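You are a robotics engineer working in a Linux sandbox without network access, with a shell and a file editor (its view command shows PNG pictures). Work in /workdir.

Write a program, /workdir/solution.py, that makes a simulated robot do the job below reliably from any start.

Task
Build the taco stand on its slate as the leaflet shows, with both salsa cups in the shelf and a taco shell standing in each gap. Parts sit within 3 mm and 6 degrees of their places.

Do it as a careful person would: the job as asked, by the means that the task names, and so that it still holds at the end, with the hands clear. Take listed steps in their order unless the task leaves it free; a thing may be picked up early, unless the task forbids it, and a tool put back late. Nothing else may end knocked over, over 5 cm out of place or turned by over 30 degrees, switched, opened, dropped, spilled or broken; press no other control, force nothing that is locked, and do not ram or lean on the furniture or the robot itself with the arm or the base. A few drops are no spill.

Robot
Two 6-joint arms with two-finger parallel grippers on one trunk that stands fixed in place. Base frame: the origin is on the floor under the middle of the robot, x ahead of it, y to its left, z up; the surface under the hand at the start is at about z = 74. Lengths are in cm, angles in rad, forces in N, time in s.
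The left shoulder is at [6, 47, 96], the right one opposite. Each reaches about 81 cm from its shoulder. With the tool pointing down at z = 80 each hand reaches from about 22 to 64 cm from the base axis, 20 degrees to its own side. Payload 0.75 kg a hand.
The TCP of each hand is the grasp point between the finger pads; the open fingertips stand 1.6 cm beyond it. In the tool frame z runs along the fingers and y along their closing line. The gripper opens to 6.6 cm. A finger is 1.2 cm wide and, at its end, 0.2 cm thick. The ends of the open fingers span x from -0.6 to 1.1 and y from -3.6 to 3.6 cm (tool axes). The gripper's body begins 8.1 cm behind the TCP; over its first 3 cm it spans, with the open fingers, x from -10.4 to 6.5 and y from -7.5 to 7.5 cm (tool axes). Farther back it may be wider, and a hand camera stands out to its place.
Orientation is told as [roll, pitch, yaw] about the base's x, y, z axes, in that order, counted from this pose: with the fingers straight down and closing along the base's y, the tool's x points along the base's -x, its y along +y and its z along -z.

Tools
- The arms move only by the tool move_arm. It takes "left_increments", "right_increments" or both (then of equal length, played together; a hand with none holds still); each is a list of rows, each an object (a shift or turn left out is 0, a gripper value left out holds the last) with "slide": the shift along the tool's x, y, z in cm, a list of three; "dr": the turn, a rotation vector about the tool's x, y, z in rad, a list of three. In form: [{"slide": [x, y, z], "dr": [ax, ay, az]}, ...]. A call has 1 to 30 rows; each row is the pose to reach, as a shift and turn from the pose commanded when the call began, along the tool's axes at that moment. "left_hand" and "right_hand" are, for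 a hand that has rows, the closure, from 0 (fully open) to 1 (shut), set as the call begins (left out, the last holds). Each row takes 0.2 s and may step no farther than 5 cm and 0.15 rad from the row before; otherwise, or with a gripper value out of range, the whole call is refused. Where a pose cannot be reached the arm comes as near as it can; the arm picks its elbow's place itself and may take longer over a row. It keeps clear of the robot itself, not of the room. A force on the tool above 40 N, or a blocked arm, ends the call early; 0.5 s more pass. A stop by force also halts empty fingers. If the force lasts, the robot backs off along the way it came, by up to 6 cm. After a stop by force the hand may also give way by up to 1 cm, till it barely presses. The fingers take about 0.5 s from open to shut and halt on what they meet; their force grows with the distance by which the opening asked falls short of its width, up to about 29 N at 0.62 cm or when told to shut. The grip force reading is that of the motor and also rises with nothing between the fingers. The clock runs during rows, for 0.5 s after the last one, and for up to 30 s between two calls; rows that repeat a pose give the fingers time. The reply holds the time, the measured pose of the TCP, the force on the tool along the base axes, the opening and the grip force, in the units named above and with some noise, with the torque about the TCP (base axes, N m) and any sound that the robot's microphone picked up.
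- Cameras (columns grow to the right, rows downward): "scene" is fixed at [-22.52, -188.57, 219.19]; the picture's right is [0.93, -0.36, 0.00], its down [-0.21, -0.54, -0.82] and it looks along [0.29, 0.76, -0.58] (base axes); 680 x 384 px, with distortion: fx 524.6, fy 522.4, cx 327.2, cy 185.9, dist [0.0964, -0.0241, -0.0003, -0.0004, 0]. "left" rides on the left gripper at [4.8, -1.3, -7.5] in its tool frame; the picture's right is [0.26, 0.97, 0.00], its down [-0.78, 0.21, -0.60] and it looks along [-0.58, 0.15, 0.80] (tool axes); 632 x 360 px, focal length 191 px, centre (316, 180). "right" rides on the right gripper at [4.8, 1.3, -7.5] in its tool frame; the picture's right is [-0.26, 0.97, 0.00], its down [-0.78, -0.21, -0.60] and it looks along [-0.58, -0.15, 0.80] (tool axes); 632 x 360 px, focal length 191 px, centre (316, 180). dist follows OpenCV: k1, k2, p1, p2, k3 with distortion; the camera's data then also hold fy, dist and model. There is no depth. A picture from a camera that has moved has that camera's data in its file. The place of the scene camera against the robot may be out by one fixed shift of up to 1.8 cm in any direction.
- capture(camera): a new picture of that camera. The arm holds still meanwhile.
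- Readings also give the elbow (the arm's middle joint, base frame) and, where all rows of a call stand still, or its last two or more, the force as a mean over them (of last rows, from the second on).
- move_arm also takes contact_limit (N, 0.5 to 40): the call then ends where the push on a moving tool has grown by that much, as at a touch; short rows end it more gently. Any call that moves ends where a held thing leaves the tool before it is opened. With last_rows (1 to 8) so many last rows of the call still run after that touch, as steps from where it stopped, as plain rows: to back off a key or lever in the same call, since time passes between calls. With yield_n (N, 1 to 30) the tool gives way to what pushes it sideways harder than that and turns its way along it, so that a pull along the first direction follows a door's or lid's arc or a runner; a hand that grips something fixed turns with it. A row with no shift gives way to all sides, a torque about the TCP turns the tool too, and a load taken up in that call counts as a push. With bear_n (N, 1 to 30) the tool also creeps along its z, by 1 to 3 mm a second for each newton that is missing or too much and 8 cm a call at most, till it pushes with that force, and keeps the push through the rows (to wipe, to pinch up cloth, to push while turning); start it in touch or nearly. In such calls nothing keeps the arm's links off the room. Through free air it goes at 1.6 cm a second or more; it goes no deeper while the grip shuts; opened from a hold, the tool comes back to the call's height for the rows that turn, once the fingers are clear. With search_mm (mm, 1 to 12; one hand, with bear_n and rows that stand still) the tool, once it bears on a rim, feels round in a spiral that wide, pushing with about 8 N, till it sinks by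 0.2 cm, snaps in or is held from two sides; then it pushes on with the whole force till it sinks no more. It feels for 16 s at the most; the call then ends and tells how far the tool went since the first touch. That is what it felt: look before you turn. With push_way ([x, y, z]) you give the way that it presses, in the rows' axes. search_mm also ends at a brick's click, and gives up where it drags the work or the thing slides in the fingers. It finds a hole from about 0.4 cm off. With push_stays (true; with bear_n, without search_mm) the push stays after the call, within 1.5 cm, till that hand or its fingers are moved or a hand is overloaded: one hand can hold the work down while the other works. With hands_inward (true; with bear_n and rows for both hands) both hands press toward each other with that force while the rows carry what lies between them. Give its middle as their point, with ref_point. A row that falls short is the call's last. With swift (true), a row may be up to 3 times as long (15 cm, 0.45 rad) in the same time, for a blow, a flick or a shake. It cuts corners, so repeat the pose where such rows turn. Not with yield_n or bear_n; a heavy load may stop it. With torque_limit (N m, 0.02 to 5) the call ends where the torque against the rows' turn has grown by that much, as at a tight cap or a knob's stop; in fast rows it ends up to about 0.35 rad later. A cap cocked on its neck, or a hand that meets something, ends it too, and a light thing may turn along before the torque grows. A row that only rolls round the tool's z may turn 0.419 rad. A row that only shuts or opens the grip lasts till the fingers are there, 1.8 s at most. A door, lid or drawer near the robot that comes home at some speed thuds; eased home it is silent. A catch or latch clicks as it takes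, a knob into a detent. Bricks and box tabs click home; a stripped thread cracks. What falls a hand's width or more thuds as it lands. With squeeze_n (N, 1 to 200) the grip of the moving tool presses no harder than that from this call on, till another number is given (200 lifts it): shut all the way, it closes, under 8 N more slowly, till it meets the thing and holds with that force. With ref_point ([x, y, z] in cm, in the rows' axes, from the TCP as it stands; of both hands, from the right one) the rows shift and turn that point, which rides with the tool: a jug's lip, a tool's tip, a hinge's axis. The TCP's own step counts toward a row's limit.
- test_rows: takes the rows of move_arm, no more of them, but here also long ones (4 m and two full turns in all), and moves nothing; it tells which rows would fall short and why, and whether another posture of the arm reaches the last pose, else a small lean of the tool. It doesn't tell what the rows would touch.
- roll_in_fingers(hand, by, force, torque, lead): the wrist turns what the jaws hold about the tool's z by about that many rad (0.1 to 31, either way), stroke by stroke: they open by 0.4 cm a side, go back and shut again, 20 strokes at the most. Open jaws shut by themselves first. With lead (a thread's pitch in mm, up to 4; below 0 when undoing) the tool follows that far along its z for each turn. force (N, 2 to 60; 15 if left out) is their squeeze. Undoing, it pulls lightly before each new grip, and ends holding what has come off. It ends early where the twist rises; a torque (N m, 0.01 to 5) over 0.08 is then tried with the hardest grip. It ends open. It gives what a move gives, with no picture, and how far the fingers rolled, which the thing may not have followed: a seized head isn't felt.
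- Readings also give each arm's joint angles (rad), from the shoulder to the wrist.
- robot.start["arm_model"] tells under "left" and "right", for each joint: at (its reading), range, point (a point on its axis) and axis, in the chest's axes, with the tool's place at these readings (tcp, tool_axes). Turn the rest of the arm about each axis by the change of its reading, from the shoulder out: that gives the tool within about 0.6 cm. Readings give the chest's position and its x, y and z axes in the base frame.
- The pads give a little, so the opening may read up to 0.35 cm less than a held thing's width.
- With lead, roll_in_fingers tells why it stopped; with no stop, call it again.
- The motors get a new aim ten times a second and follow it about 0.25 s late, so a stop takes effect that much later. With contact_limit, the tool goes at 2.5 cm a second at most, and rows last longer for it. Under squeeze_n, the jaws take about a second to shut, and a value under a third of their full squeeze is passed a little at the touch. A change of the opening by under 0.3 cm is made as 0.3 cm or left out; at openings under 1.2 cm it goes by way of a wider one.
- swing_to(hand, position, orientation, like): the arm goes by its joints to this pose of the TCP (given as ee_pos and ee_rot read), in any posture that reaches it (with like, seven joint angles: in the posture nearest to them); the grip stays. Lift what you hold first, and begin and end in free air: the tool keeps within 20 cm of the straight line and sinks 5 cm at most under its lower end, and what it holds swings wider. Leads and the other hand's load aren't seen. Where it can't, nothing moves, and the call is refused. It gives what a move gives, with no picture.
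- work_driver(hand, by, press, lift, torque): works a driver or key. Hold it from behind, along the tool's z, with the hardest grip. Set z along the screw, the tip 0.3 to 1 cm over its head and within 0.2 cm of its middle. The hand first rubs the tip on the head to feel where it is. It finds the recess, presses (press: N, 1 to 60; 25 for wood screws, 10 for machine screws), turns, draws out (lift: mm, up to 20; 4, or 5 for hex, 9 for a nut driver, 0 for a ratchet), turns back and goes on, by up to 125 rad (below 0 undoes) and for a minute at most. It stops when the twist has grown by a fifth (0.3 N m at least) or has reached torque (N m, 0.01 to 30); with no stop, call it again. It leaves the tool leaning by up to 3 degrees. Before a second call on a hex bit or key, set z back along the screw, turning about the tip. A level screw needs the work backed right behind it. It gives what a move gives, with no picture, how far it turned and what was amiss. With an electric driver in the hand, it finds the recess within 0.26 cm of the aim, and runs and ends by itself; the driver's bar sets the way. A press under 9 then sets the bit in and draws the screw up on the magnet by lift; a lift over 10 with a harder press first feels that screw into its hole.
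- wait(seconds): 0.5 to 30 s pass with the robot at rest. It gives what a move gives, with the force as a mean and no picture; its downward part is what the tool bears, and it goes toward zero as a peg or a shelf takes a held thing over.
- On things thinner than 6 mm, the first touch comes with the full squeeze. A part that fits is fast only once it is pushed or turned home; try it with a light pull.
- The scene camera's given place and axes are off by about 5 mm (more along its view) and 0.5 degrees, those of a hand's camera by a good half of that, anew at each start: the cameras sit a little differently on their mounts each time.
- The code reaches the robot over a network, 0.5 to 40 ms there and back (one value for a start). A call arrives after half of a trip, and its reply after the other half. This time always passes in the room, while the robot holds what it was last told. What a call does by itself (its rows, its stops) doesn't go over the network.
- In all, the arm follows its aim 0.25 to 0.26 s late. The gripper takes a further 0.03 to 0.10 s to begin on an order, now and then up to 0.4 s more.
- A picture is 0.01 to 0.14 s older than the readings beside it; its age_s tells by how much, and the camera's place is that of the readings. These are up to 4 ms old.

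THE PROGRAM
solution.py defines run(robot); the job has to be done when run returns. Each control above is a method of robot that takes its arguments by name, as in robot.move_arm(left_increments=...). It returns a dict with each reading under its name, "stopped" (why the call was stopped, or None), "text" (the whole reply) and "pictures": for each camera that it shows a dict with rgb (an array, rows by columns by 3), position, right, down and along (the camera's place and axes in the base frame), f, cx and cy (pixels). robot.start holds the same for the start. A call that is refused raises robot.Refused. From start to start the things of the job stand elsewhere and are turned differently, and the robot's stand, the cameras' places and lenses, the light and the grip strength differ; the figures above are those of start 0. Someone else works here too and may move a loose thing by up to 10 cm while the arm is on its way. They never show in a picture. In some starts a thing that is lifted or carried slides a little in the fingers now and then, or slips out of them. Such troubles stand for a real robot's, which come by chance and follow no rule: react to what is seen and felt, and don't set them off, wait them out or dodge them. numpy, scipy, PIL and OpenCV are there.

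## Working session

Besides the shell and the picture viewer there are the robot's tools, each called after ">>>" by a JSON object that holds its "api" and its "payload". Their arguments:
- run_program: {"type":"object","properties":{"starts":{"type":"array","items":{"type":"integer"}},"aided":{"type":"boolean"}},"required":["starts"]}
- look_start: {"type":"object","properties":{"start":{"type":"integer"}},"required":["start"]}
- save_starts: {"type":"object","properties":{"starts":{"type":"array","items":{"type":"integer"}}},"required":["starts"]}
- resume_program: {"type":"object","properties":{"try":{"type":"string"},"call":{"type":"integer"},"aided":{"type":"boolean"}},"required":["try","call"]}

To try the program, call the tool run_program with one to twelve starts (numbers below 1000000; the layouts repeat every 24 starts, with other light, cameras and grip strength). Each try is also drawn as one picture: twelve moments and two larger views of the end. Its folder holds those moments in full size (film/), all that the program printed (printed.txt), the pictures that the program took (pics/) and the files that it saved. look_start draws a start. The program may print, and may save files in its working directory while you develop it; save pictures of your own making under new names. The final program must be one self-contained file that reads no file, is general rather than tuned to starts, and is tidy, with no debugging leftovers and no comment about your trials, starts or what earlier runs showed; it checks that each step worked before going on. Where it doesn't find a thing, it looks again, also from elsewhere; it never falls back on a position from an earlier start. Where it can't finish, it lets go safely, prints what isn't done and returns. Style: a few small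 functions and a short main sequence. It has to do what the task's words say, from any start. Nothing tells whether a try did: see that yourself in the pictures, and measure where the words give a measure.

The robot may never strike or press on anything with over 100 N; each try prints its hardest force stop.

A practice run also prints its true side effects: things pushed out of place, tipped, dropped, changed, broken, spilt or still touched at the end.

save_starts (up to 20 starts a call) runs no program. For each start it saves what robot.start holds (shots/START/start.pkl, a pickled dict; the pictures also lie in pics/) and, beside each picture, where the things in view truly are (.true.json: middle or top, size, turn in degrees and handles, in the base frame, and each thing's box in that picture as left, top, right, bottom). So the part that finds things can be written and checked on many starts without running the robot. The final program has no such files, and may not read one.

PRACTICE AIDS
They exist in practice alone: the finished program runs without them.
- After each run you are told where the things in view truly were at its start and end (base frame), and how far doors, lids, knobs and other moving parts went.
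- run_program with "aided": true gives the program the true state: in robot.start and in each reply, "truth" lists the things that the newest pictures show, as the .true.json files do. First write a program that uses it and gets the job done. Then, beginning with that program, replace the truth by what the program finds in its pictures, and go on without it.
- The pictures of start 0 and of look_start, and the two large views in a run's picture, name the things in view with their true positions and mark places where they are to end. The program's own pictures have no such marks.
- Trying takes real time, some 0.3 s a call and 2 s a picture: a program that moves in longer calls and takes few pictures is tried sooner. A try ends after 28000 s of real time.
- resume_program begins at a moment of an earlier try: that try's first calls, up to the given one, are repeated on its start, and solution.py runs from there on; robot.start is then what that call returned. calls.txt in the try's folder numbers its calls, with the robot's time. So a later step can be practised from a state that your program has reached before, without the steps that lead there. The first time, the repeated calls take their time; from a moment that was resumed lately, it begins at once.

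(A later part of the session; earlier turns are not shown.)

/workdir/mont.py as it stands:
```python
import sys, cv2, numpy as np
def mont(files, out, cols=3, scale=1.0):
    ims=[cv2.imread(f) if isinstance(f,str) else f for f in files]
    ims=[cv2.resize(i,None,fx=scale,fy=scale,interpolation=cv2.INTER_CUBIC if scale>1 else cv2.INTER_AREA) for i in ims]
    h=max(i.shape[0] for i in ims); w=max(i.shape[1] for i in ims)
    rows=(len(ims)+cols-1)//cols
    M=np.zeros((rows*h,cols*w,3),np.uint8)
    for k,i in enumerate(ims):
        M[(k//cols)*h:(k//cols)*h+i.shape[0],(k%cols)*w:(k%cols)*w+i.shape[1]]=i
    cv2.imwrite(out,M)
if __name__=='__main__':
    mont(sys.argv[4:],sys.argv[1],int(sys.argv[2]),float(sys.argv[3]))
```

>>> {"api": "run_program", "payload": {"starts": [1], "aided": true}}

```text
start 1: the program ran to its end; ended at 34 s after 40 calls; force stops 0; side effects: none; picture: runs/004_start1/film.png
truly, at the start (base frame, cm): slate base middle [50.6, 7.6, 74.8], turned -87.0 degrees; slotted rail middle [28.4, 3.6, 76.7], turned -93.0 degrees; slotted rail middle [32.5, 3.4, 76.7], turned -93.0 degrees; green divider middle [57.5, 44.7, 78.0], turned 3.0 degrees; green divider middle [57.7, 40.9, 78.0], turned 3.0 degrees; green divider middle [57.9, 37.2, 78.0], turned 3.0 degrees; green divider middle [58.1, 33.4, 78.0], turned 3.0 degrees; green divider middle [58.3, 29.6, 78.0], turned 3.0 degrees; red cup shelf middle [34.2, 30.7, 75.6], turned -17.0 degrees; salsa cup middle [42.6, -44.8, 76.5], turned -81.0 degrees; salsa cup middle [38.2, -29.2, 76.5], turned 167.0 degrees; taco shell middle [69.9, -15.7, 77.1], turned 48.0 degrees; taco shell middle [34.8, -17.9, 77.1], turned 91.0 degrees; taco shell middle [50.5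, -22.0, 77.1], turned 177.0 degrees; taco shell middle [66.8, -39.6, 77.1], turned 174.0 degrees; rail rack middle [30.5, 3.5, 74.8], turned -3.0 degrees
truly, at the end (base frame, cm): slate base middle [50.6, 7.6, 74.8], turned -87.0 degrees; slotted rail middle [28.4, 3.6, 76.7], turned -93.0 degrees; slotted rail middle [32.5, 3.4, 76.7], turned -93.0 degrees; green divider middle [57.5, 44.7, 78.0], turned 3.0 degrees; green divider middle [57.7, 40.9, 78.0], turned 3.0 degrees; green divider middle [57.9, 37.2, 78.0], turned 3.0 degrees; green divider middle [58.1, 33.4, 78.0], turned 3.0 degrees; green divider middle [58.3, 29.6, 78.0], turned 3.0 degrees; red cup shelf middle [34.2, 30.7, 75.6], turned -17.0 degrees; salsa cup middle [42.6, -44.8, 76.5], turned -81.0 degrees; salsa cup middle [38.2, -29.2, 76.5], turned 167.0 degrees; taco shell middle [69.9, -15.7, 77.1], turned 48.0 degrees; taco shell middle [34.8, -17.9, 77.1], turned 91.0 degrees; taco shell middle [50.5, -22.0, 77.1], turned 177.0 degrees; taco shell middle [66.8, -39.6, 77.1], turned 174.0 degrees; divider rack middle [57.9, 37.2, 74.8], turned -87.0 degrees
gripper_width', 'left_gripper_force', 'left_joint angles', 'left_elbow', 'right_ee_pos', 'right_ee_rot', 'right_wrist_force', 'right_ft_torque', 'right_gripper_width', 'right_gripper_force', 'right_joint angles', 'right_elbow', "right joints allow a turn about the tool's z of", 'chest position', 'chest axes', 'truth', 'pictures'])
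move left [ 52.   8. 100.] -> [51.77, 8.33, 100.09] [0.007, -0.491, -0.005] None [] 2.22
taken 0.8226640224456787
move left [60.  8. 97.] -> [57.46, 7.89, 98.09] [0.0, -0.501, -0.002] None [] 1.17
taken 1.126612663269043
move left [60. -2. 97.] -> [57.47, 7.83, 98.02] [0.002, -0.499, -0.009] None [] 0.8
taken 0.6232047080993652
move left [60. 18. 97.] -> [51.76, 26.71, 96.68] [0.019, -0.48, 0.281] None [] 1.5
taken 0.7890267372131348
move left [60. 18. 90.] -> [51.75, 26.82, 91.6] [-0.014, -0.503, 0.3] None [] 1.15
taken 0.7604212760925293
move left [60.  6. 90.] -> [55.04, 15.78, 91.02] [-0.004, -0.499, 0.295] None [] 1.5
taken 1.1420068740844727
move left [60. -4. 90.] -> [58.11, 6.11, 90.98] [0.002, -0.497, -0.002] None [] 1.05
taken 0.6741204261779785
move left [50.  8. 95.] -> [45.19, 14.21, 94.48] [0.019, 0.007, 0.281] None [] 1.83
taken 0.7858467102050781
move left [46.  8. 85.] -> [41.48, 13.48, 85.9] [0.005, 0.002, 0.288] None [] 1.18
taken 0.8249249458312988
move left [46.  8. 95.] -> [41.1, 13.63, 94.19] [0.032, 0.016, 0.29] None [] 1.42
move left [28.  4. 95.] -> [25.31, 4.51, 94.72] [0.028, -0.003, 0.293] None [] 2.53
taken 0.8014168739318848
move left [26.  4. 85.] -> [23.51, 3.69, 86.55] [-0.008, -0.009, 0.295] None [] 1.37
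taken 0.7820687294006348
move left [26. 14. 85.] -> [20.33, 13.35, 85.18] [0.019, -0.005, 0.295] None [] 1.12
taken 0.7793638706207275
move left [32. 31. 88.] -> [21.27, 31.0, 88.81] [-0.002, -0.005, 0.293] None [] 1.67
taken 1.242459774017334
move left [32. 31. 81.] -> [21.41, 31.01, 82.44] [-0.018, -0.011, 0.295] None [] 1.24
taken 0.7606978416442871
move left [45. 31. 92.] -> [33.27, 35.11, 92.98] [-0.009, -0.003, 0.293] None [] 1.73
taken 0.7957968711853027
move left [58. 20. 90.] -> [48.97, 28.3, 91.09] [0.004, 0.007, 1.854] None [] 3.37
taken 1.893625259399414
move left [58. 24. 84.] -> [48.22, 31.91, 85.62] [-0.009, 0.014, 1.861] None [] 0.98
taken 0.8557422161102295
move right [ 40. -28.  88.] -> [39.65, -28.16, 88.3] [0.0, 0.009, 0.005] None [] 2.12
taken 0.952333927154541
move right [ 38. -29.  84.] -> [38.26, -28.74, 84.67] [0.007, -0.005, 0.005] None [] 0.98
taken 0.6820218563079834
```

```bash
cd /workdir; ls runs/004_start1 runs/004_start1/pics; head -c 6000 runs/004_start1/printed.txt | cut -c1-700; cat runs/004_start1/calls.txt | cut -c1-250 | head -20
```

```text
runs/004_start1:
calls.txt
film
film.png
log.pkl
pics
printed.txt
solution.py

runs/004_start1/pics:
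000_left.json
000_left.png
000_right.json
000_right.png
000_scene.json
000_scene.png
003_left.json
003_left.png
006_left.json
006_left.png
008_left.json
008_left.png
010_left.json
010_left.png
012_left.json
012_left.png
015_left.json
015_left.png
017_left.json
017_left.png
019_left.json
019_left.png
021_left.json
021_left.png
025_left.json
025_left.png
027_left.json
027_left.png
029_left.json
029_left.png
032_left.json
032_left.png
034_left.json
034_left.png
036_left.json
036_left.png
039_left.json
039_left.png
041_left.json
041_left.png
043_right.json
043_right.png
045_right.json
045_right.png
['Refused', 'start']
[{'name': 'slate base', 'centre': [50.6, 7.6, 74.8], 'size': [32.0, 17.0, 1.6], 'yaw': -87.0, 'tilt': 0, 'foot_top_z': [74.0, 75.6]}, {'name': 'slotted rail', 'centre': [28.4, 3.6, 76.7], 'size': [28.0, 0.8, 4.2], 'yaw': -93.0, 'tilt': 0, 'foot_top_z': [74.6, 78.8]}, {'name': 'slotted rail', 'centre': [32.5, 3.4, 76.7], 'size': [28.0, 0.8, 4.2], 'yaw': -93.0, 'tilt': 0, 'foot_top_z': [74.6, 78.8]}, {'name': 'green divider', 'centre': [57.5, 44.7, 78.0], 'size': [11.2, 0.6, 6.8], 'yaw': 3.0, 'tilt': 0, 'foot_top_z': [74.6, 81.4]}, {'name': 'green divider', 'centre': [57.7, 40.9, 78.0], 'size': [11.2, 0.6, 6.8], 'yaw': 3.0, 'tilt': 0, 'foot_top_z': [74.6, 81.4]}, {'name': 'green divider', 'cen
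move right [ 34. -35. 105.] -> [34.26, -34.83, 104.7] [0.002, 0.008, 0.002] None [] 2.59
time_s: 2.1
left_ee_pos: [35.63, 21.99, 104.79]
left_ee_rot: [0.007, 0.009, 0.0]
left_wrist_force: [-1.3, 1.0, -0.7]
left_ft_torque: [-0.07, -0.05, 0.01]
left_gripper_width: 6.6
left_gripper_force: 0.1
left_joint angles: [0.702, 0.103, 0.0, 1.484, 0.0, 1.567, 0.7]
left_elbow: [12.89, 41.2, 125.19]
right_ee_pos: [34.26, -34.83, 104.7]
right_ee_rot: [0.002, 0.008, 0.002]
right_wrist_force: [4.3, 1.7, 0.9]
right_ft_torque: [0.06, -0.13, -0.02]
right_gripper_width: 6.6
right_gripper_force: 0.0
right_joint angles: [0.403, -0.164, 0.0, 1.798, 0.005, 1.517, 0.4]
right_elbow: [6.9, -46.61, 126.6]
right joints allow a turn about the tool's z of: [2.618, -3.316]
chest position: [0.0, -0.02, 96.0]
chest axes: [[1.0, 0.0, 0.0], [0.0, 1.0, 0.0], [0.0, 0.0, 1.0]]
dict_keys(['stopped', 'text', 'time_s', 'left_ee_pos', 'left_ee_rot', 'left_wrist_force', 'left_ft_torque', 'left_gripper_width', 'left_gripper_force', 'left_joint angles', 'left_elbow', 'right_ee_pos', 'right_ee_rot', 'right_wrist_force', 'right_ft_torque', 'right_gripper_width', 'right_gripper_force', 'right_joint angles', 'right_elbow', "right joints allow a turn about the tool's z of", 'chest position', 'chest axes', 'truth', 'pictures'])
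move left [ 52.   8. 100.] -> [51.77, 8.33, 100.09] [0.007, -0.491, -0.005] None [] 2.22
taken 0.8226640224456787
move left [60.  8. 97.] -> [57.46, 7.89, 98.09] [0.0, -0.501, -0.002] None [] 1.17
taken 1.126612663269043
move left [60. -2. 97.] -> [57.47, 7.83, 98.02] [0.002, -0.499, -0.009] None [] 0.8
taken 0.6232047080993652
move left [60. 18. 97.] -> [51.76, 26.71, 96.68] [0.019, -0.48, 0.281] None [] 1.5
taken 0.7890267372131348
move left [60. 18. 90.] -> [51.75, 26.82, 91.6] [-0.014, -0.503, 0.3] None [] 1.15
taken 0.7604212760925293
move left [60.  6. 90.] -> [55.04, 15.78, 91.02] [-0.004, -0.499, 0.295] None [] 1.5
taken 1.1420068740844727
move left [60. -4. 90.] -> [58.11, 6.11, 90.98] [0.002, -0.497, -0.002] None [] 1.05
taken 0.6741204261779785
move left [50.  8. 95.] -> [45.19, 14.21, 94.48] [0.019, 0.007, 0.281] None [] 1.83
taken 0.7858467102050781
move left [46.  8. 85.] -> [41.48, 13.48, 85.9] [0.005, 0.002, 0.288] None [] 1.18
taken 0.8249249458312988
move left [46.  8. 95.] -> [41.1, 13.63, 94.19] [0.032, 0.016, 0.29] None [] 1.42
move left [28.  4. 95.] -> [25.31, 4.51, 94.72] [0.028, -0.003, 0.293] None [] 2.53
taken 0.8014168739318848
move left [26.  4. 85.] -> [23.51, 3.69, 86.55] [-0.008, -0.009, 0.295] None [] 1.37
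taken 0.7820687294006348
move left [26. 14. 85.] -> [20.33, 13.35, 85.18] [0.019, -0.005, 0.295] None [] 1.12
taken 0.7793638706207275
move left [32. 31. 88.] -> [21.27, 31.0, 88.81] [-0.002, -0.005, 0.293] None [] 1.67
taken 1.242459774017334
move left [32. 31. 81.] -> [21.41, 31.01, 82.44] [-0.018, -0.011, 0.295] None [] 1.24
taken 0.7606978416442871
move left [45. 31. 92.] -> [33.27, 35.11, 92.98] [-0.009, -0.003, 0.293] None [] 1.73
taken 0.7957968711853027
move left [58. 20. 90.] -> [48.97, 28.3, 91.09] [0.004, 0.007, 1.854] None [] 3.37
taken 1.893625259399414
move left [58. 24. 84.] -> [48.22, 31.91, 85.62] [-0.009, 0.014, 1.861] None [] 0.98
taken 0.8557422161102295
move right [ 40. -28.  88.] -> [39.65, -28.16, 88.3] [0.0, 0.009, 0.005] None [] 2.12
taken 0.952333927154541
move right [ 38. -29.  84.] -> [38.26, -28.74, 84.67] [0.007, -0.005, 0.005] None [] 0.98
taken 0.6820218563079834
1 2.1 s move_arm
2 4.3 s move_arm
3 4.3 s capture
4 5.4 s move_arm
5 5.4 s capture
6 6.2 s move_arm
7 6.2 s capture
8 8.3 s move_arm
9 8.3 s capture
10 9.4 s move_arm
11 9.4 s capture
12 10.8 s move_arm
13 10.8 s capture
14 12.1 s move_arm
15 12.1 s capture
16 13.9 s move_arm
17 13.9 s capture
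18 15.2 s move_arm
19 15.2 s capture
20 16.8 s move_arm
```

```bash
cd /workdir; python3 -c "
import cv2,glob
from mont import mont
fs=sorted(glob.glob('runs/004_start1/pics/*.png'))
fs=[f for f in fs if '000_' not in f]
print(fs)
ims=[cv2.rotate(cv2.imread(f),cv2.ROTATE_180) for f in fs]
mont(ims,'tmp/m.png',3,1)
"
```

```text
['runs/004_start1/pics/003_left.png', 'runs/004_start1/pics/006_left.png', 'runs/004_start1/pics/008_left.png', 'runs/004_start1/pics/010_left.png', 'runs/004_start1/pics/012_left.png', 'runs/004_start1/pics/015_left.png', 'runs/004_start1/pics/017_left.png', 'runs/004_start1/pics/019_left.png', 'runs/004_start1/pics/021_left.png', 'runs/004_start1/pics/025_left.png', 'runs/004_start1/pics/027_left.png', 'runs/004_start1/pics/029_left.png', 'runs/004_start1/pics/032_left.png', 'runs/004_start1/pics/034_left.png', 'runs/004_start1/pics/036_left.png', 'runs/004_start1/pics/039_left.png', 'runs/004_start1/pics/041_left.png', 'runs/004_start1/pics/043_right.png', 'runs/004_start1/pics/045_right.png']
```

View /workdir/tmp/m.png

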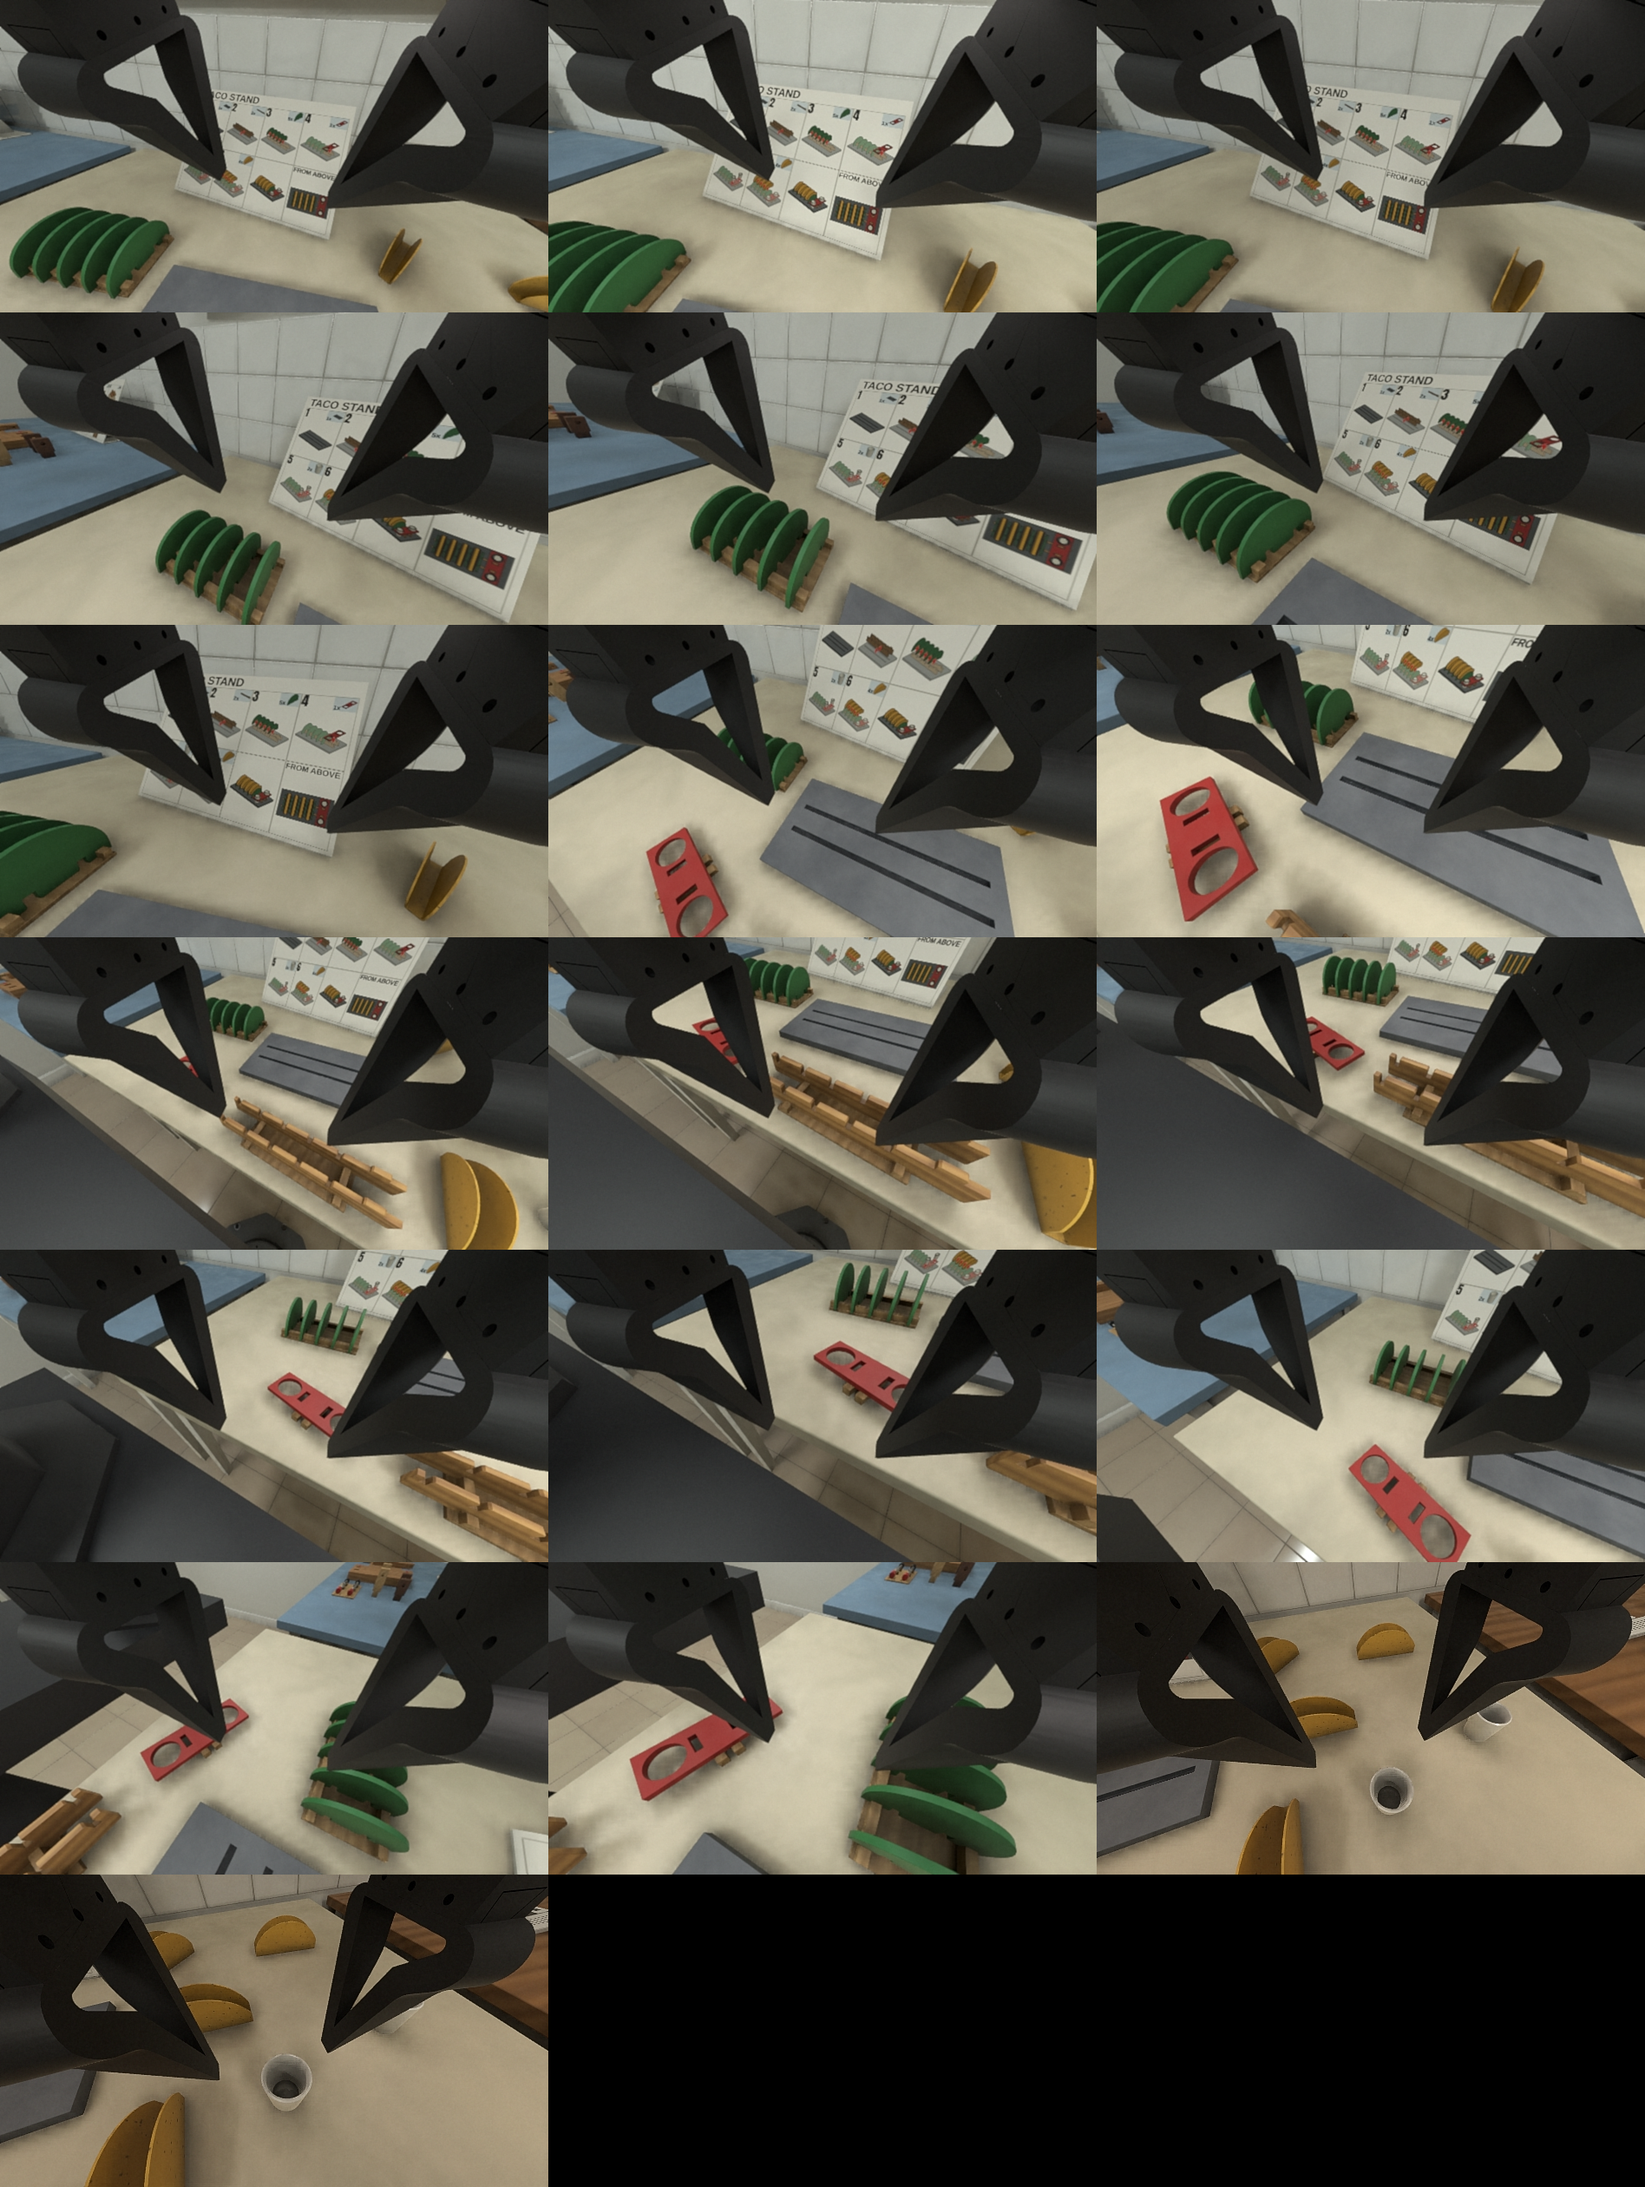

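```bash
cd /workdir; python3 -c "
import pickle,numpy as np
np.set_printoptions(precision=3,suppress=True)
from scipy.spatial.transform import Rotation as Rot
for i in [0,1,5]:
  s=pickle.load(open(f'shots/{i}/start.pkl','rb'))
  for side in ['left','right']:
    m=s['arm_model'][side]
    P=np.array(m['point']);A=np.array(m['axis']);q=np.array(m['at'])
    # undo to zero config
    P=P.copy();A=A.copy();tcp=np.array(m['tcp']);T=np.array(m['tool_axes']).T
    for j in range(7):
        if j==2: continue
        R=Rot.from_rotvec(-q[j]*A[j]/np.linalg.norm(A[j])).as_matrix(); c=P[j].copy()
        for k in range(j+1,7): P[k]=R@(P[k]-c)+c; A[k]=R@A[k]
        tcp=R@(tcp-c)+c; T=R@T
    print(side); print(np.c_[P,A]); print(tcp); print(T)
  break
"
python3 -c "
import cv2
a=cv2.rotate(cv2.imread('runs/004_start1/pics/017_left.png'),cv2.ROTATE_180)[50:280,150:440]
b=cv2.imread('shots/7/pics/000_scene.png')[60:310,10:270]
from mont import mont
mont([a,b],'tmp/m.png',2,3.5)
"
```

```text
left
[[ 6.    47.    -4.81   0.     0.    -1.   ]
 [ 6.    47.     0.     0.     1.     0.   ]
 [ 6.    47.     0.     0.     0.     0.   ]
 [11.955 47.    30.002  0.     1.     0.   ]
 [11.962 47.002 50.001 -0.     0.    -1.   ]
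 [11.96  47.003 60.001 -0.     1.     0.   ]
 [11.957 47.002 70.472 -0.    -0.    -1.   ]]
[11.954 47.007 79.973]
[[ 1.     0.001 -0.001]
 [-0.001  1.     0.   ]
 [ 0.001 -0.     1.   ]]
right
[[  6.    -47.     -4.8     0.      0.      1.   ]
 [  6.    -47.      0.      0.      1.      0.   ]
 [  6.    -47.      0.      0.      0.      0.   ]
 [ 11.955 -47.003  29.997   0.      1.     -0.   ]
 [ 11.948 -47.004  49.997  -0.      0.      1.   ]
 [ 11.949 -47.     59.999   0.      1.     -0.   ]
 [ 11.956 -47.001  70.48   -0.      0.      1.   ]]
[ 11.949 -46.993  79.97 ]
[[ 1.    -0.001 -0.001]
 [ 0.001  1.     0.   ]
 [ 0.001 -0.     1.   ]]
```

View /workdir/tmp/m.png

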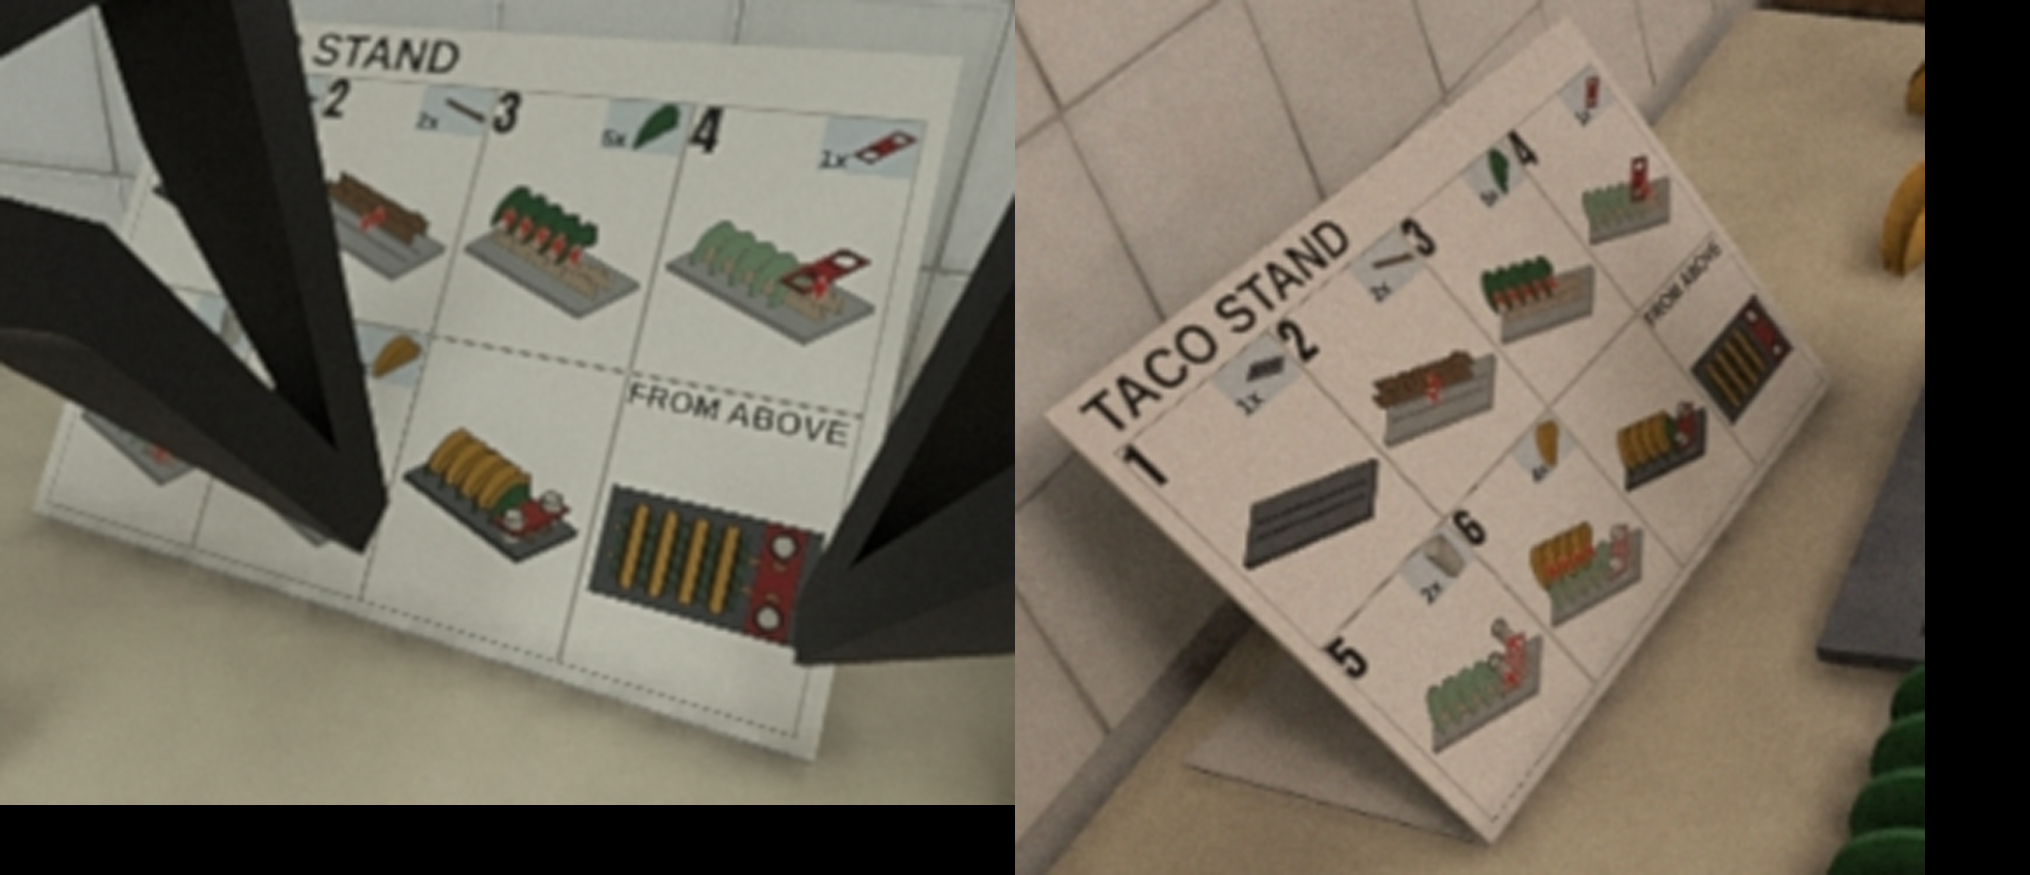

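```bash
cd /workdir; python3 -c "
import pickle,numpy as np,cv2
for i in range(24):
  s=pickle.load(open(f'shots/{i}/start.pkl','rb'))
  o=[]
  for c in ['left','right']:
    p=s['pictures'][c]
    g=cv2.cvtColor(p['rgb'],cv2.COLOR_RGB2GRAY).astype(np.float32)
    gm=np.hypot(cv2.Sobel(g,-1,1,0),cv2.Sobel(g,-1,0,1))
    gb=cv2.GaussianBlur(g,(0,0),2); gm2=np.hypot(cv2.Sobel(gb,-1,1,0),cv2.Sobel(gb,-1,0,1))
    m=gm2>np.percentile(gm2,99)
    n=np.median(np.abs(g-cv2.blur(g,(3,3))))
    o.append('%s sharp %.2f noise %.2f mean %s f %.1f %s'%(c,np.percentile(gm[m],90)/np.percentile(gm2[m],90),n,np.percentile(p['rgb'].reshape(-1,3),90,axis=0),p['f'],[k for k in p if k in('dist','fy')]))
  print(i,' | '.join(o))
"
cat > kin.py <<'E'
import numpy as np
from scipy.spatial.transform import Rotation as Rot
R0=np.diag([-1.,1.,-1.])
def rpy(r): return Rot.from_euler('xyz',r).as_matrix()@R0
def to_rpy(R): return Rot.from_matrix(R@R0).as_euler('xyz')
def Rz(a): c,s=np.cos(a),np.sin(a); return np.array([[c,-s,0],[s,c,0],[0,0,1.]])
def Ry(a): c,s=np.cos(a),np.sin(a); return np.array([[c,0,s],[0,1,0],[-s,0,c]])
def Rx(a): c,s=np.cos(a),np.sin(a); return np.array([[1,0,0],[0,c,-s],[0,s,c]])
SH={'left':np.array([6,47,96.]),'right':np.array([6,-47,96.])}
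SG={'left':-1,'right':1}
L1=np.hypot(5.955,30); A1=np.arctan2(5.955,30); L2=30.; L3=19.97
def fk(side,q):
    s=SG[side]; q1,q2,q4,q5,q6,q7=q
    B=Rz(s*q1); E=SH[side]+B@Ry(q2)@[5.955,0,30]; F=B@Ry(q2+q4); W=E+F@[0,0,30.]
    R=F@Rz(s*q5)@Ry(q6)@Rz(s*q7)
    return W+R[:,2]*L3,R
def ik(side,p,R):
    s=SG[side]; W=p-R[:,2]*L3-SH[side]; d=np.linalg.norm(W)
    if d>L1+L2-1e-6: return None
    ph=np.arctan2(W[1],W[0])
    e=np.arccos((d*d-L1*L1-L2*L2)/(2*L1*L2))
    q2=np.arctan2(np.hypot(W[0],W[1]),W[2])-np.arctan2(L2*np.sin(e),L1+L2*np.cos(e))-A1
    q4=e+A1
    M=(Rz(ph)@Ry(q2+q4)).T@R
    q6=np.arccos(np.clip(M[2,2],-1,1)); a=np.arctan2(M[1,2],M[0,2]); b=np.arctan2(M[2,1],-M[2,0])
    return np.array([s*ph,q2,q4,s*a,q6,s*b])
CAM={'left':(np.array([4.8,-1.3,-7.5]),np.array([[0.26,0.97,0],[-0.78,0.21,-0.6],[-0.58,0.15,0.8]]).T),
     'right':(np.array([4.8,1.3,-7.5]),np.array([[-0.26,0.97,0],[-0.78,-0.21,-0.6],[-0.58,-0.15,0.8]]).T)}
E
python3 -c "
from kin import *
import pickle
np.set_printoptions(precision=4,suppress=True)
log=pickle.load(open('runs/004_start1/log.pkl','rb'))
print(log[0].keys())
for i in range(6):
  s=pickle.load(open(f'shots/{i}/start.pkl','rb'))
  for side in SH:
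    p=np.array(s[side+'_ee_pos']);R=rpy(s[side+'_ee_rot']); c=s['pictures'][side]
    print(side,ik(side,p,R),s[side+'_joint angles'],R.T@(c['position']-p),(R.T@np.c_[c['right'],c['down'],c['along']]).T.ravel())
"
```

```text
0 left sharp 2.79 noise 1.44 mean [207. 196. 164.] f 191.2 [] | right sharp 2.17 noise 0.67 mean [253.  229.1 187. ] f 191.2 []
1 left sharp 2.37 noise 0.67 mean [193. 186. 164.] f 191.2 [] | right sharp 3.10 noise 0.89 mean [174. 157. 131.] f 191.2 []
2 left sharp 2.05 noise 1.33 mean [171. 164. 147.] f 191.2 [] | right sharp 2.66 noise 0.78 mean [193. 181. 161.] f 191.2 []
3 left sharp 2.50 noise 0.67 mean [190. 186. 165.] f 191.2 [] | right sharp 2.37 noise 1.22 mean [188. 183. 168.] f 191.2 []
4 left sharp 2.40 noise 0.67 mean [169. 154. 128.] f 191.2 [] | right sharp 3.01 noise 0.56 mean [207. 180. 151.] f 191.2 []
5 left sharp 3.05 noise 0.67 mean [205. 203. 188.] f 191.2 [] | right sharp 2.24 noise 0.67 mean [175. 176. 171.] f 191.2 []
6 left sharp 1.98 noise 0.56 mean [233. 224. 187.] f 191.2 [] | right sharp 3.06 noise 1.11 mean [194. 188. 164.] f 191.2 []
7 left sharp 2.17 noise 1.33 mean [187. 180. 154.] f 191.2 [] | right sharp 2.92 noise 0.78 mean [183. 178. 155.] f 191.2 []
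8 left sharp 2.52 noise 1.44 mean [180. 177. 172.] f 191.2 [] | right sharp 2.53 noise 0.56 mean [201. 191. 176.] f 191.2 []
9 left sharp 2.52 noise 1.22 mean [187. 183. 165.] f 191.2 [] | right sharp 2.57 noise 1.22 mean [205. 196. 171.] f 191.2 []
10 left sharp 2.31 noise 0.56 mean [234. 213. 177.] f 191.2 [] | right sharp 2.98 noise 1.22 mean [240. 224. 192.] f 191.2 []
11 left sharp 2.45 noise 0.67 mean [169. 166. 153.] f 191.2 [] | right sharp 2.46 noise 0.89 mean [176. 175. 165.] f 191.2 []
12 left sharp 2.03 noise 1.22 mean [157. 152. 140.] f 191.2 [] | right sharp 2.63 noise 0.89 mean [184. 180. 157.] f 191.2 []
13 left sharp 2.27 noise 1.11 mean [208. 199. 177.] f 191.2 [] | right sharp 2.64 noise 0.78 mean [202. 187. 164.] f 191.2 []
14 left sharp 2.85 noise 0.89 mean [215. 201. 178.] f 191.2 [] | right sharp 3.08 noise 0.89 mean [196. 185. 160.] f 191.2 []
15 left sharp 2.27 noise 1.00 mean [178. 166. 146.] f 191.2 [] | right sharp 2.42 noise 0.89 mean [216. 207. 185.] f 191.2 []
16 left sharp 2.48 noise 1.22 mean [246. 233. 192.] f 191.2 [] | right sharp 2.36 noise 1.22 mean [223. 199. 160.] f 191.2 []
17 left sharp 2.40 noise 0.56 mean [207. 204. 179.] f 191.2 [] | right sharp 2.35 noise 1.11 mean [187. 184. 167.] f 191.2 []
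18 left sharp 2.60 noise 1.00 mean [213. 200. 169.] f 191.2 [] | right sharp 2.08 noise 1.33 mean [205. 201. 173.] f 191.2 []
19 left sharp 2.44 noise 0.78 mean [185. 180. 158.] f 191.2 [] | right sharp 1.99 noise 0.89 mean [182. 176. 153.] f 191.2 []
20 left sharp 2.12 noise 0.44 mean [205. 196. 170.] f 191.2 [] | right sharp 2.57 noise 0.78 mean [206. 203. 183.] f 191.2 []
21 left sharp 2.76 noise 0.56 mean [220. 224. 221.] f 191.2 [] | right sharp 2.61 noise 1.22 mean [195. 202. 191.] f 191.2 []
22 left sharp 2.96 noise 0.56 mean [200. 199. 197.] f 191.2 [] | right sharp 2.95 noise 0.89 mean [222. 211. 192.] f 191.2 []
23 left sharp 3.31 noise 1.33 mean [170. 165. 148.] f 191.2 [] | right sharp 2.63 noise 0.67 mean [174. 164. 144.] f 191.2 []
dict_keys(['stopped', 'text', 'taken', 'truth', 'pictures'])
left [ 0.9537  0.514   1.0794 -0.0001  1.5604  0.9537] [0.953, 0.515, 0.0, 1.079, 0.0, 1.562, 0.951] [ 4.8718 -1.2862 -7.3893] [ 0.2552  0.967  -0.0003 -0.7753  0.2044 -0.5975 -0.5777  0.1528  0.8017]
right [ 0.6829  0.0238  1.492  -0.001   1.6356  0.6828] [0.682, 0.024, 0.0, 1.491, 0.0, 1.637, 0.681] [ 4.8418  1.3783 -7.3861] [-0.2556  0.9668 -0.0008 -0.7753 -0.2056 -0.5971 -0.5774 -0.1521  0.8022]
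left [0.701  0.1031 1.4836 0.0005 1.5662 0.701 ] [0.702, 0.103, 0.0, 1.484, 0.0, 1.567, 0.7] [ 4.8567 -1.2983 -7.3959] [ 0.2557  0.9667 -0.0018 -0.7767  0.2043 -0.5959 -0.5757  0.1538  0.8031]
right [ 0.9101  0.3074  1.3319 -0.0016  1.5125  0.9082] [0.909, 0.307, 0.0, 1.332, 0.0, 1.513, 0.906] [ 4.8943  1.3329 -7.4279] [-0.2553  0.9668 -0.0011 -0.7775 -0.2059 -0.5941 -0.5747 -0.1509  0.8044]
left [ 0.9102  0.3216  1.1732 -0.0003  1.6618  0.9081] [0.909, 0.323, 0.0, 1.173, 0.0, 1.663, 0.908] [ 4.7441 -1.2306 -7.4029] [ 0.2584  0.966  -0.0011 -0.7741  0.2064 -0.5985 -0.5779  0.1554  0.8012]
right [ 0.8934  0.2221  1.4095 -0.0008  1.5222  0.8934] [0.894, 0.223, 0.0, 1.408, 0.0, 1.524, 0.89] [ 4.7018  1.2061 -7.3997] [-0.2532  0.9674 -0.0015 -0.7759 -0.204  -0.5969 -0.5778 -0.15    0.8022]
left [1.065  0.3807 0.9847 0.0008 1.7892 1.0631] [1.065, 0.38, 0.0, 0.986, 0.002, 1.789, 1.063] [ 4.8589 -1.3284 -7.3912] [ 0.2552  0.9669  0.0005 -0.7765  0.2053 -0.5956 -0.576   0.1516  0.8033]
right [ 0.8759  0.1221  1.3506 -0.0029  1.6769  0.8736] [0.876, 0.122, 0.0, 1.349, -0.003, 1.679, 0.873] [ 4.9695  1.2808 -7.3956] [-0.2581  0.9661  0.0008 -0.7756 -0.2066 -0.5963 -0.5759 -0.1546  0.8027]
left [0.9187 0.3595 1.2312 0.0001 1.5623 0.9187] [0.918, 0.36, 0.0, 1.232, 0.002, 1.562, 0.918] [ 4.8415 -1.3339 -7.3486] [ 0.2549  0.967   0.0002 -0.776   0.2047 -0.5966 -0.5769  0.152   0.8026]
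right [ 0.7108  0.1387  1.5547 -0.0008  1.4581  0.7088] [0.71, 0.14, 0.0, 1.553, 0.0, 1.459, 0.709] [ 4.9389  1.2683 -7.3547] [-0.2575  0.9662 -0.0003 -0.7755 -0.2069 -0.5964 -0.5763 -0.1534  0.8027]
left [ 1.0446  0.1887  1.2836 -0.002   1.6785  1.0424] [1.044, 0.188, 0.0, 1.283, 0.0, 1.681, 1.042] [ 4.7892 -1.3932 -7.3785] [ 0.2557  0.9667  0.0011 -0.7768  0.2061 -0.5951 -0.5755  0.1513  0.8037]
right [0.904  0.2887 1.2031 0.0002 1.6639 0.902 ] [0.904, 0.288, 0.0, 1.203, 0.0, 1.663, 0.902] [ 4.9938  1.199  -7.359 ] [-0.2569  0.9665  0.0015 -0.7753 -0.2051 -0.5973 -0.577  -0.1546  0.802 ]
```

```bash
cd /workdir; cat > armlib.py <<'E'
import time, pickle, cv2
def reachable(side,p,R,margin=0.5):
    W=p-R[:,2]*L3-SH[side]
    if np.linalg.norm(W)>L1+L2-margin: return False
    q=ik(side,p,R)
    return q is not None and -1.8<q[1]<1.2 and q[2]<3.0 and abs(q[3])<2.9 and 0.15<q[4]<2.15 and abs(q[5])<2.9
def tool(az,tilt,roll=0.):
    return Rz(az)@Ry(-tilt)@Rz(roll)@R0
class Arm:
    def __init__(s,robot,side):
        s.robot=robot; s.side=side; s.last=robot.start
        s.p=np.array(robot.start[side+'_ee_pos'],float); s.R=rpy(robot.start[side+'_ee_rot'])
    def move(s,p,R=None,step=3.0,**kw):
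        R=s.R if R is None else R
        p=np.array(p,float)
        q0=ik(s.side,s.p,s.R); q1=ik(s.side,p,R)
        n=1
        while True:
            P=[fk(s.side,q0+(q1-q0)*k/n) for k in range(n+1)]
            if all(np.linalg.norm(a[0]-b[0])<=step and Rot.from_matrix(a[1].T@b[1]).magnitude()<0.14 for a,b in zip(P,P[1:])): break
            n+=1
        P=P[1:]
        while P:
            c,P=P[:30],P[30:]
            rows=[{'slide':list(s.R.T@(a-s.p)),'dr':list(Rot.from_matrix(s.R.T@b).as_rotvec())} for a,b in c]
            r=s.robot.move_arm(**{s.side+'_increments':rows},**kw)
            s.p,s.R=c[-1]
        s.last=r
        if r['stopped'] or np.linalg.norm(np.array(r[s.side+'_ee_pos'])-p)>2: print('!!',s.side,np.round(p,2),'->',r[s.side+'_ee_pos'],r[s.side+'_ee_rot'],r['stopped'])
        return r
E
cat > tour.py <<'E'
def run(robot):
    T=robot.start['truth']
    L=Arm(robot,'left'); R=Arm(robot,'right')
    log=[]
    def cap(a,tag):
        r=robot.capture(camera=a.side); log.append(dict(tag=tag,side=a.side,pic=r['pictures'][a.side],truth=r['truth'],read={k:v for k,v in a.last.items() if k not in('truth','pictures')},cmd=(a.p.copy(),a.R.copy())))
    def view(a,tag,target,az,tilt,d,roll=0,zmin=78):
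        Rt=tool(az,tilt,roll)
        p=np.array(target)-Rt@[2.0,0,d]
        low=min((p+Rt@[x,y,z])[2] for x,y,z in [(6.5,7.5,-8),(6.5,-7.5,-8),(-10.4,7.5,-8),(-10.4,-7.5,-8),(1,3.6,1.6),(1,-3.6,1.6)])
        if low<zmin or not reachable(a.side,p,Rt): print('skip',tag,az,tilt,round(low,1)); return
        up=a.p+[0,0,max(0,88-a.p[2])]
        if reachable(a.side,up,a.R) and up[2]>a.p[2]+1: a.move(up)
        up=p+[0,0,max(0,88-p[2])]
        if reachable(a.side,up,Rt): a.move(up,Rt)
        a.move(p,Rt); cap(a,tag)
    L.move([25,40,100],tool(0,0))
    # leaflet
    for az,y in [(0.3,-17),(0.5,-9),(0.7,-5)]:
      for z in (84,94):
        Rt=tool(az,1.3)
        for x in np.arange(75,50,-1.):
            p=np.array([x,y,z])
            if reachable('right',p,Rt,2): break
        p[0]=min(p[0],66)
        R.move(p+[-5,0,6],Rt); R.move(p,Rt); cap(R,'leaflet')
    R.move([50,-20,95],tool(0.5,0.5))
    for az,tilt,d in [(0.6,0.3,12),(0,0.5,12),(1.4,0.6,12),(0.8,0.8,12)]: view(R,'slate',[50,-11,75.6],az,tilt,d)
    for az,tilt,d in [(0,0.2,5),(1.5,0.4,5),(0,0.7,5)]: view(R,'slate_end',[49,-22,75.6],az,tilt,d)
    for az,tilt,d in [(0.2,0.1,12),(0.2,0.6,12),(1.7,0.5,12)]: view(R,'rail',[30,-11,78],az,tilt,d)
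    for y in (-22,-15,-8,-1):
        for az,tilt,d in [(0.2,0.0,4.5),(0.2,0.7,5)]: view(R,'rail',[28-0.19*(y+11),y,78],az,tilt,d,zmin=79)
    for az,tilt,d in [(1.7,0.7,5),(1.0,0.7,5)]: view(R,'rail',[32,-23,78],az,tilt,d,zmin=79)
    for az,tilt,d in [(0,0,5),(0,0.7,6),(1.5,0.7,6),(1.5,0,5)]: view(R,'shell',[54,-36,79],az,tilt,d,zmin=81)
    for az,tilt,d in [(0,0,4),(0.8,0.6,5),(1.4,0.7,6)]: view(R,'cup',[24,-35,78],az,tilt,d,zmin=80)
    R.move([30,-40,100],tool(0,0))
    for az,tilt,d in [(0,0,5),(0,0,9),(-0.2,0.6,6),(-1.7,0.6,6),(-1.7,0,6)]: view(L,'shelf',[27,18,76],az,tilt,d,zmin=77)
    for az,tilt,d in [(0,0,8),(0,0.7,8),(-0.6,0.7,8),(-1.4,0.3,8)]: view(L,'div',[47.5,24,80],az,tilt,d,zmin=82)
    for az,tilt,d in [(-1.45,0.7,7),(-1.45,1.0,7),(-1.0,0.9,7)]: view(L,'div',[47,31,78],az,tilt,d,zmin=77)
    for az,tilt,d in [(-0.8,0.5,12),(0,0.6,12),(-1.4,0.7,12)]: view(L,'slate',[50,-5,75.6],az,tilt,d,zmin=82)
    for az,tilt,d in [(0.2,0.7,5),(-1.3,0.7,5),(0.2,0,5)]: view(L,'rail',[26,1,78],az,tilt,d,zmin=79)
    pickle.dump(log,open('log.pkl','wb'))
E
cat kin.py armlib.py tour.py > solution.py
```

```text
(no output)
```

>>> {"api": "run_program", "payload": {"starts": [14], "aided": true}}

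```text
start 14: the program ran to its end; ended at 214 s after 180 calls; force stops 0; side effects: none; picture: runs/005_start14/film.png
truly, at the start (base frame, cm): slate base middle [50.4, -8.7, 74.8], turned -94.0 degrees; slotted rail middle [28.2, -11.2, 76.7], turned -79.0 degrees; slotted rail middle [32.3, -10.4, 76.7], turned -79.0 degrees; green divider middle [47.3, 30.7, 78.0], turned 5.0 degrees; green divider middle [47.6, 26.9, 78.0], turned 5.0 degrees; green divider middle [47.9, 23.1, 78.0], turned 5.0 degrees; green divider middle [48.2, 19.3, 78.0], turned 5.0 degrees; green divider middle [48.5, 15.5, 78.0], turned 5.0 degrees; red cup shelf middle [26.9, 17.8, 75.6], turned -13.0 degrees; salsa cup middle [24.9, -50.6, 76.5], turned -136.0 degrees; salsa cup middle [24.1, -34.7, 76.5], turned 154.0 degrees; taco shell middle [53.9, -36.0, 77.1], turned -92.0 degrees; taco shell middle [39.0, -38.5, 77.1], turned 83.0 degrees; taco shell middle [49.2, -56.1, 77.1], turned 12.0 degrees; taco shell middle [37.3, -52.5, 77.1], turned 56.0 degrees; rail rack middle [30.2, -10.8, 74.8], turned 11.0 degrees
truly, at the end (base frame, cm): slate base middle [50.4, -8.7, 74.8], turned -94.0 degrees; slotted rail middle [28.2, -11.2, 76.7], turned -79.0 degrees; slotted rail middle [32.3, -10.4, 76.7], turned -79.0 degrees; green divider middle [47.3, 30.7, 78.0], turned 5.0 degrees; green divider middle [47.6, 26.9, 78.0], turned 5.0 degrees; green divider middle [47.9, 23.1, 78.0], turned 5.0 degrees; green divider middle [48.2, 19.3, 78.0], turned 5.0 degrees; green divider middle [48.5, 15.5, 78.0], turned 5.0 degrees; red cup shelf middle [26.9, 17.8, 75.6], turned -13.0 degrees; salsa cup middle [24.9, -50.6, 76.5], turned -136.0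 degrees; salsa cup middle [24.1, -34.7, 76.5], turned 154.0 degrees; taco shell middle [53.9, -36.0, 77.1], turned -92.0 degrees; taco shell middle [39.0, -38.5, 77.1], turned 83.0 degrees; taco shell middle [49.2, -56.1, 77.1], turned 12.0 degrees; taco shell middle [37.3, -52.5, 77.1], turned 56.0 degrees; rail rack middle [30.2, -10.8, 74.8], turned 11.0 degrees
!! right [ 61.  -9. 100.] -> [60.76, -8.8, 97.33] [-0.012, -1.258, 0.514] None
!! right [ 61.  -5. 100.] -> [61.4, -5.05, 97.53] [0.01, -1.269, 0.69] None
!! right [28.06 -0.6  88.  ] -> [27.96, -1.1, 85.89] [-0.038, 0.016, 0.199] None
!! right [ 56. -36.  88.] -> [55.49, -35.89, 86.04] [0.0, 0.04, 0.003] None
!! right [ 54.14 -34.01  88.  ] -> [53.82, -33.98, 85.9] [0.038, 0.005, 1.499] None
!! right [ 23.18 -35.84  83.26] -> [23.68, -34.48, 85.25] [0.028, -0.66, 0.813] None
!! right [ 23.6  -37.3   83.88] -> [23.95, -36.29, 86.0] [-0.028, -0.754, 1.443] None
skip div -0.6 0.7 85.5
!! left [48.95  1.11 88.  ] -> [48.54, 1.49, 85.72] [-0.03, -0.674, -1.382] None
skip rail -1.3 0.7 81.2
```

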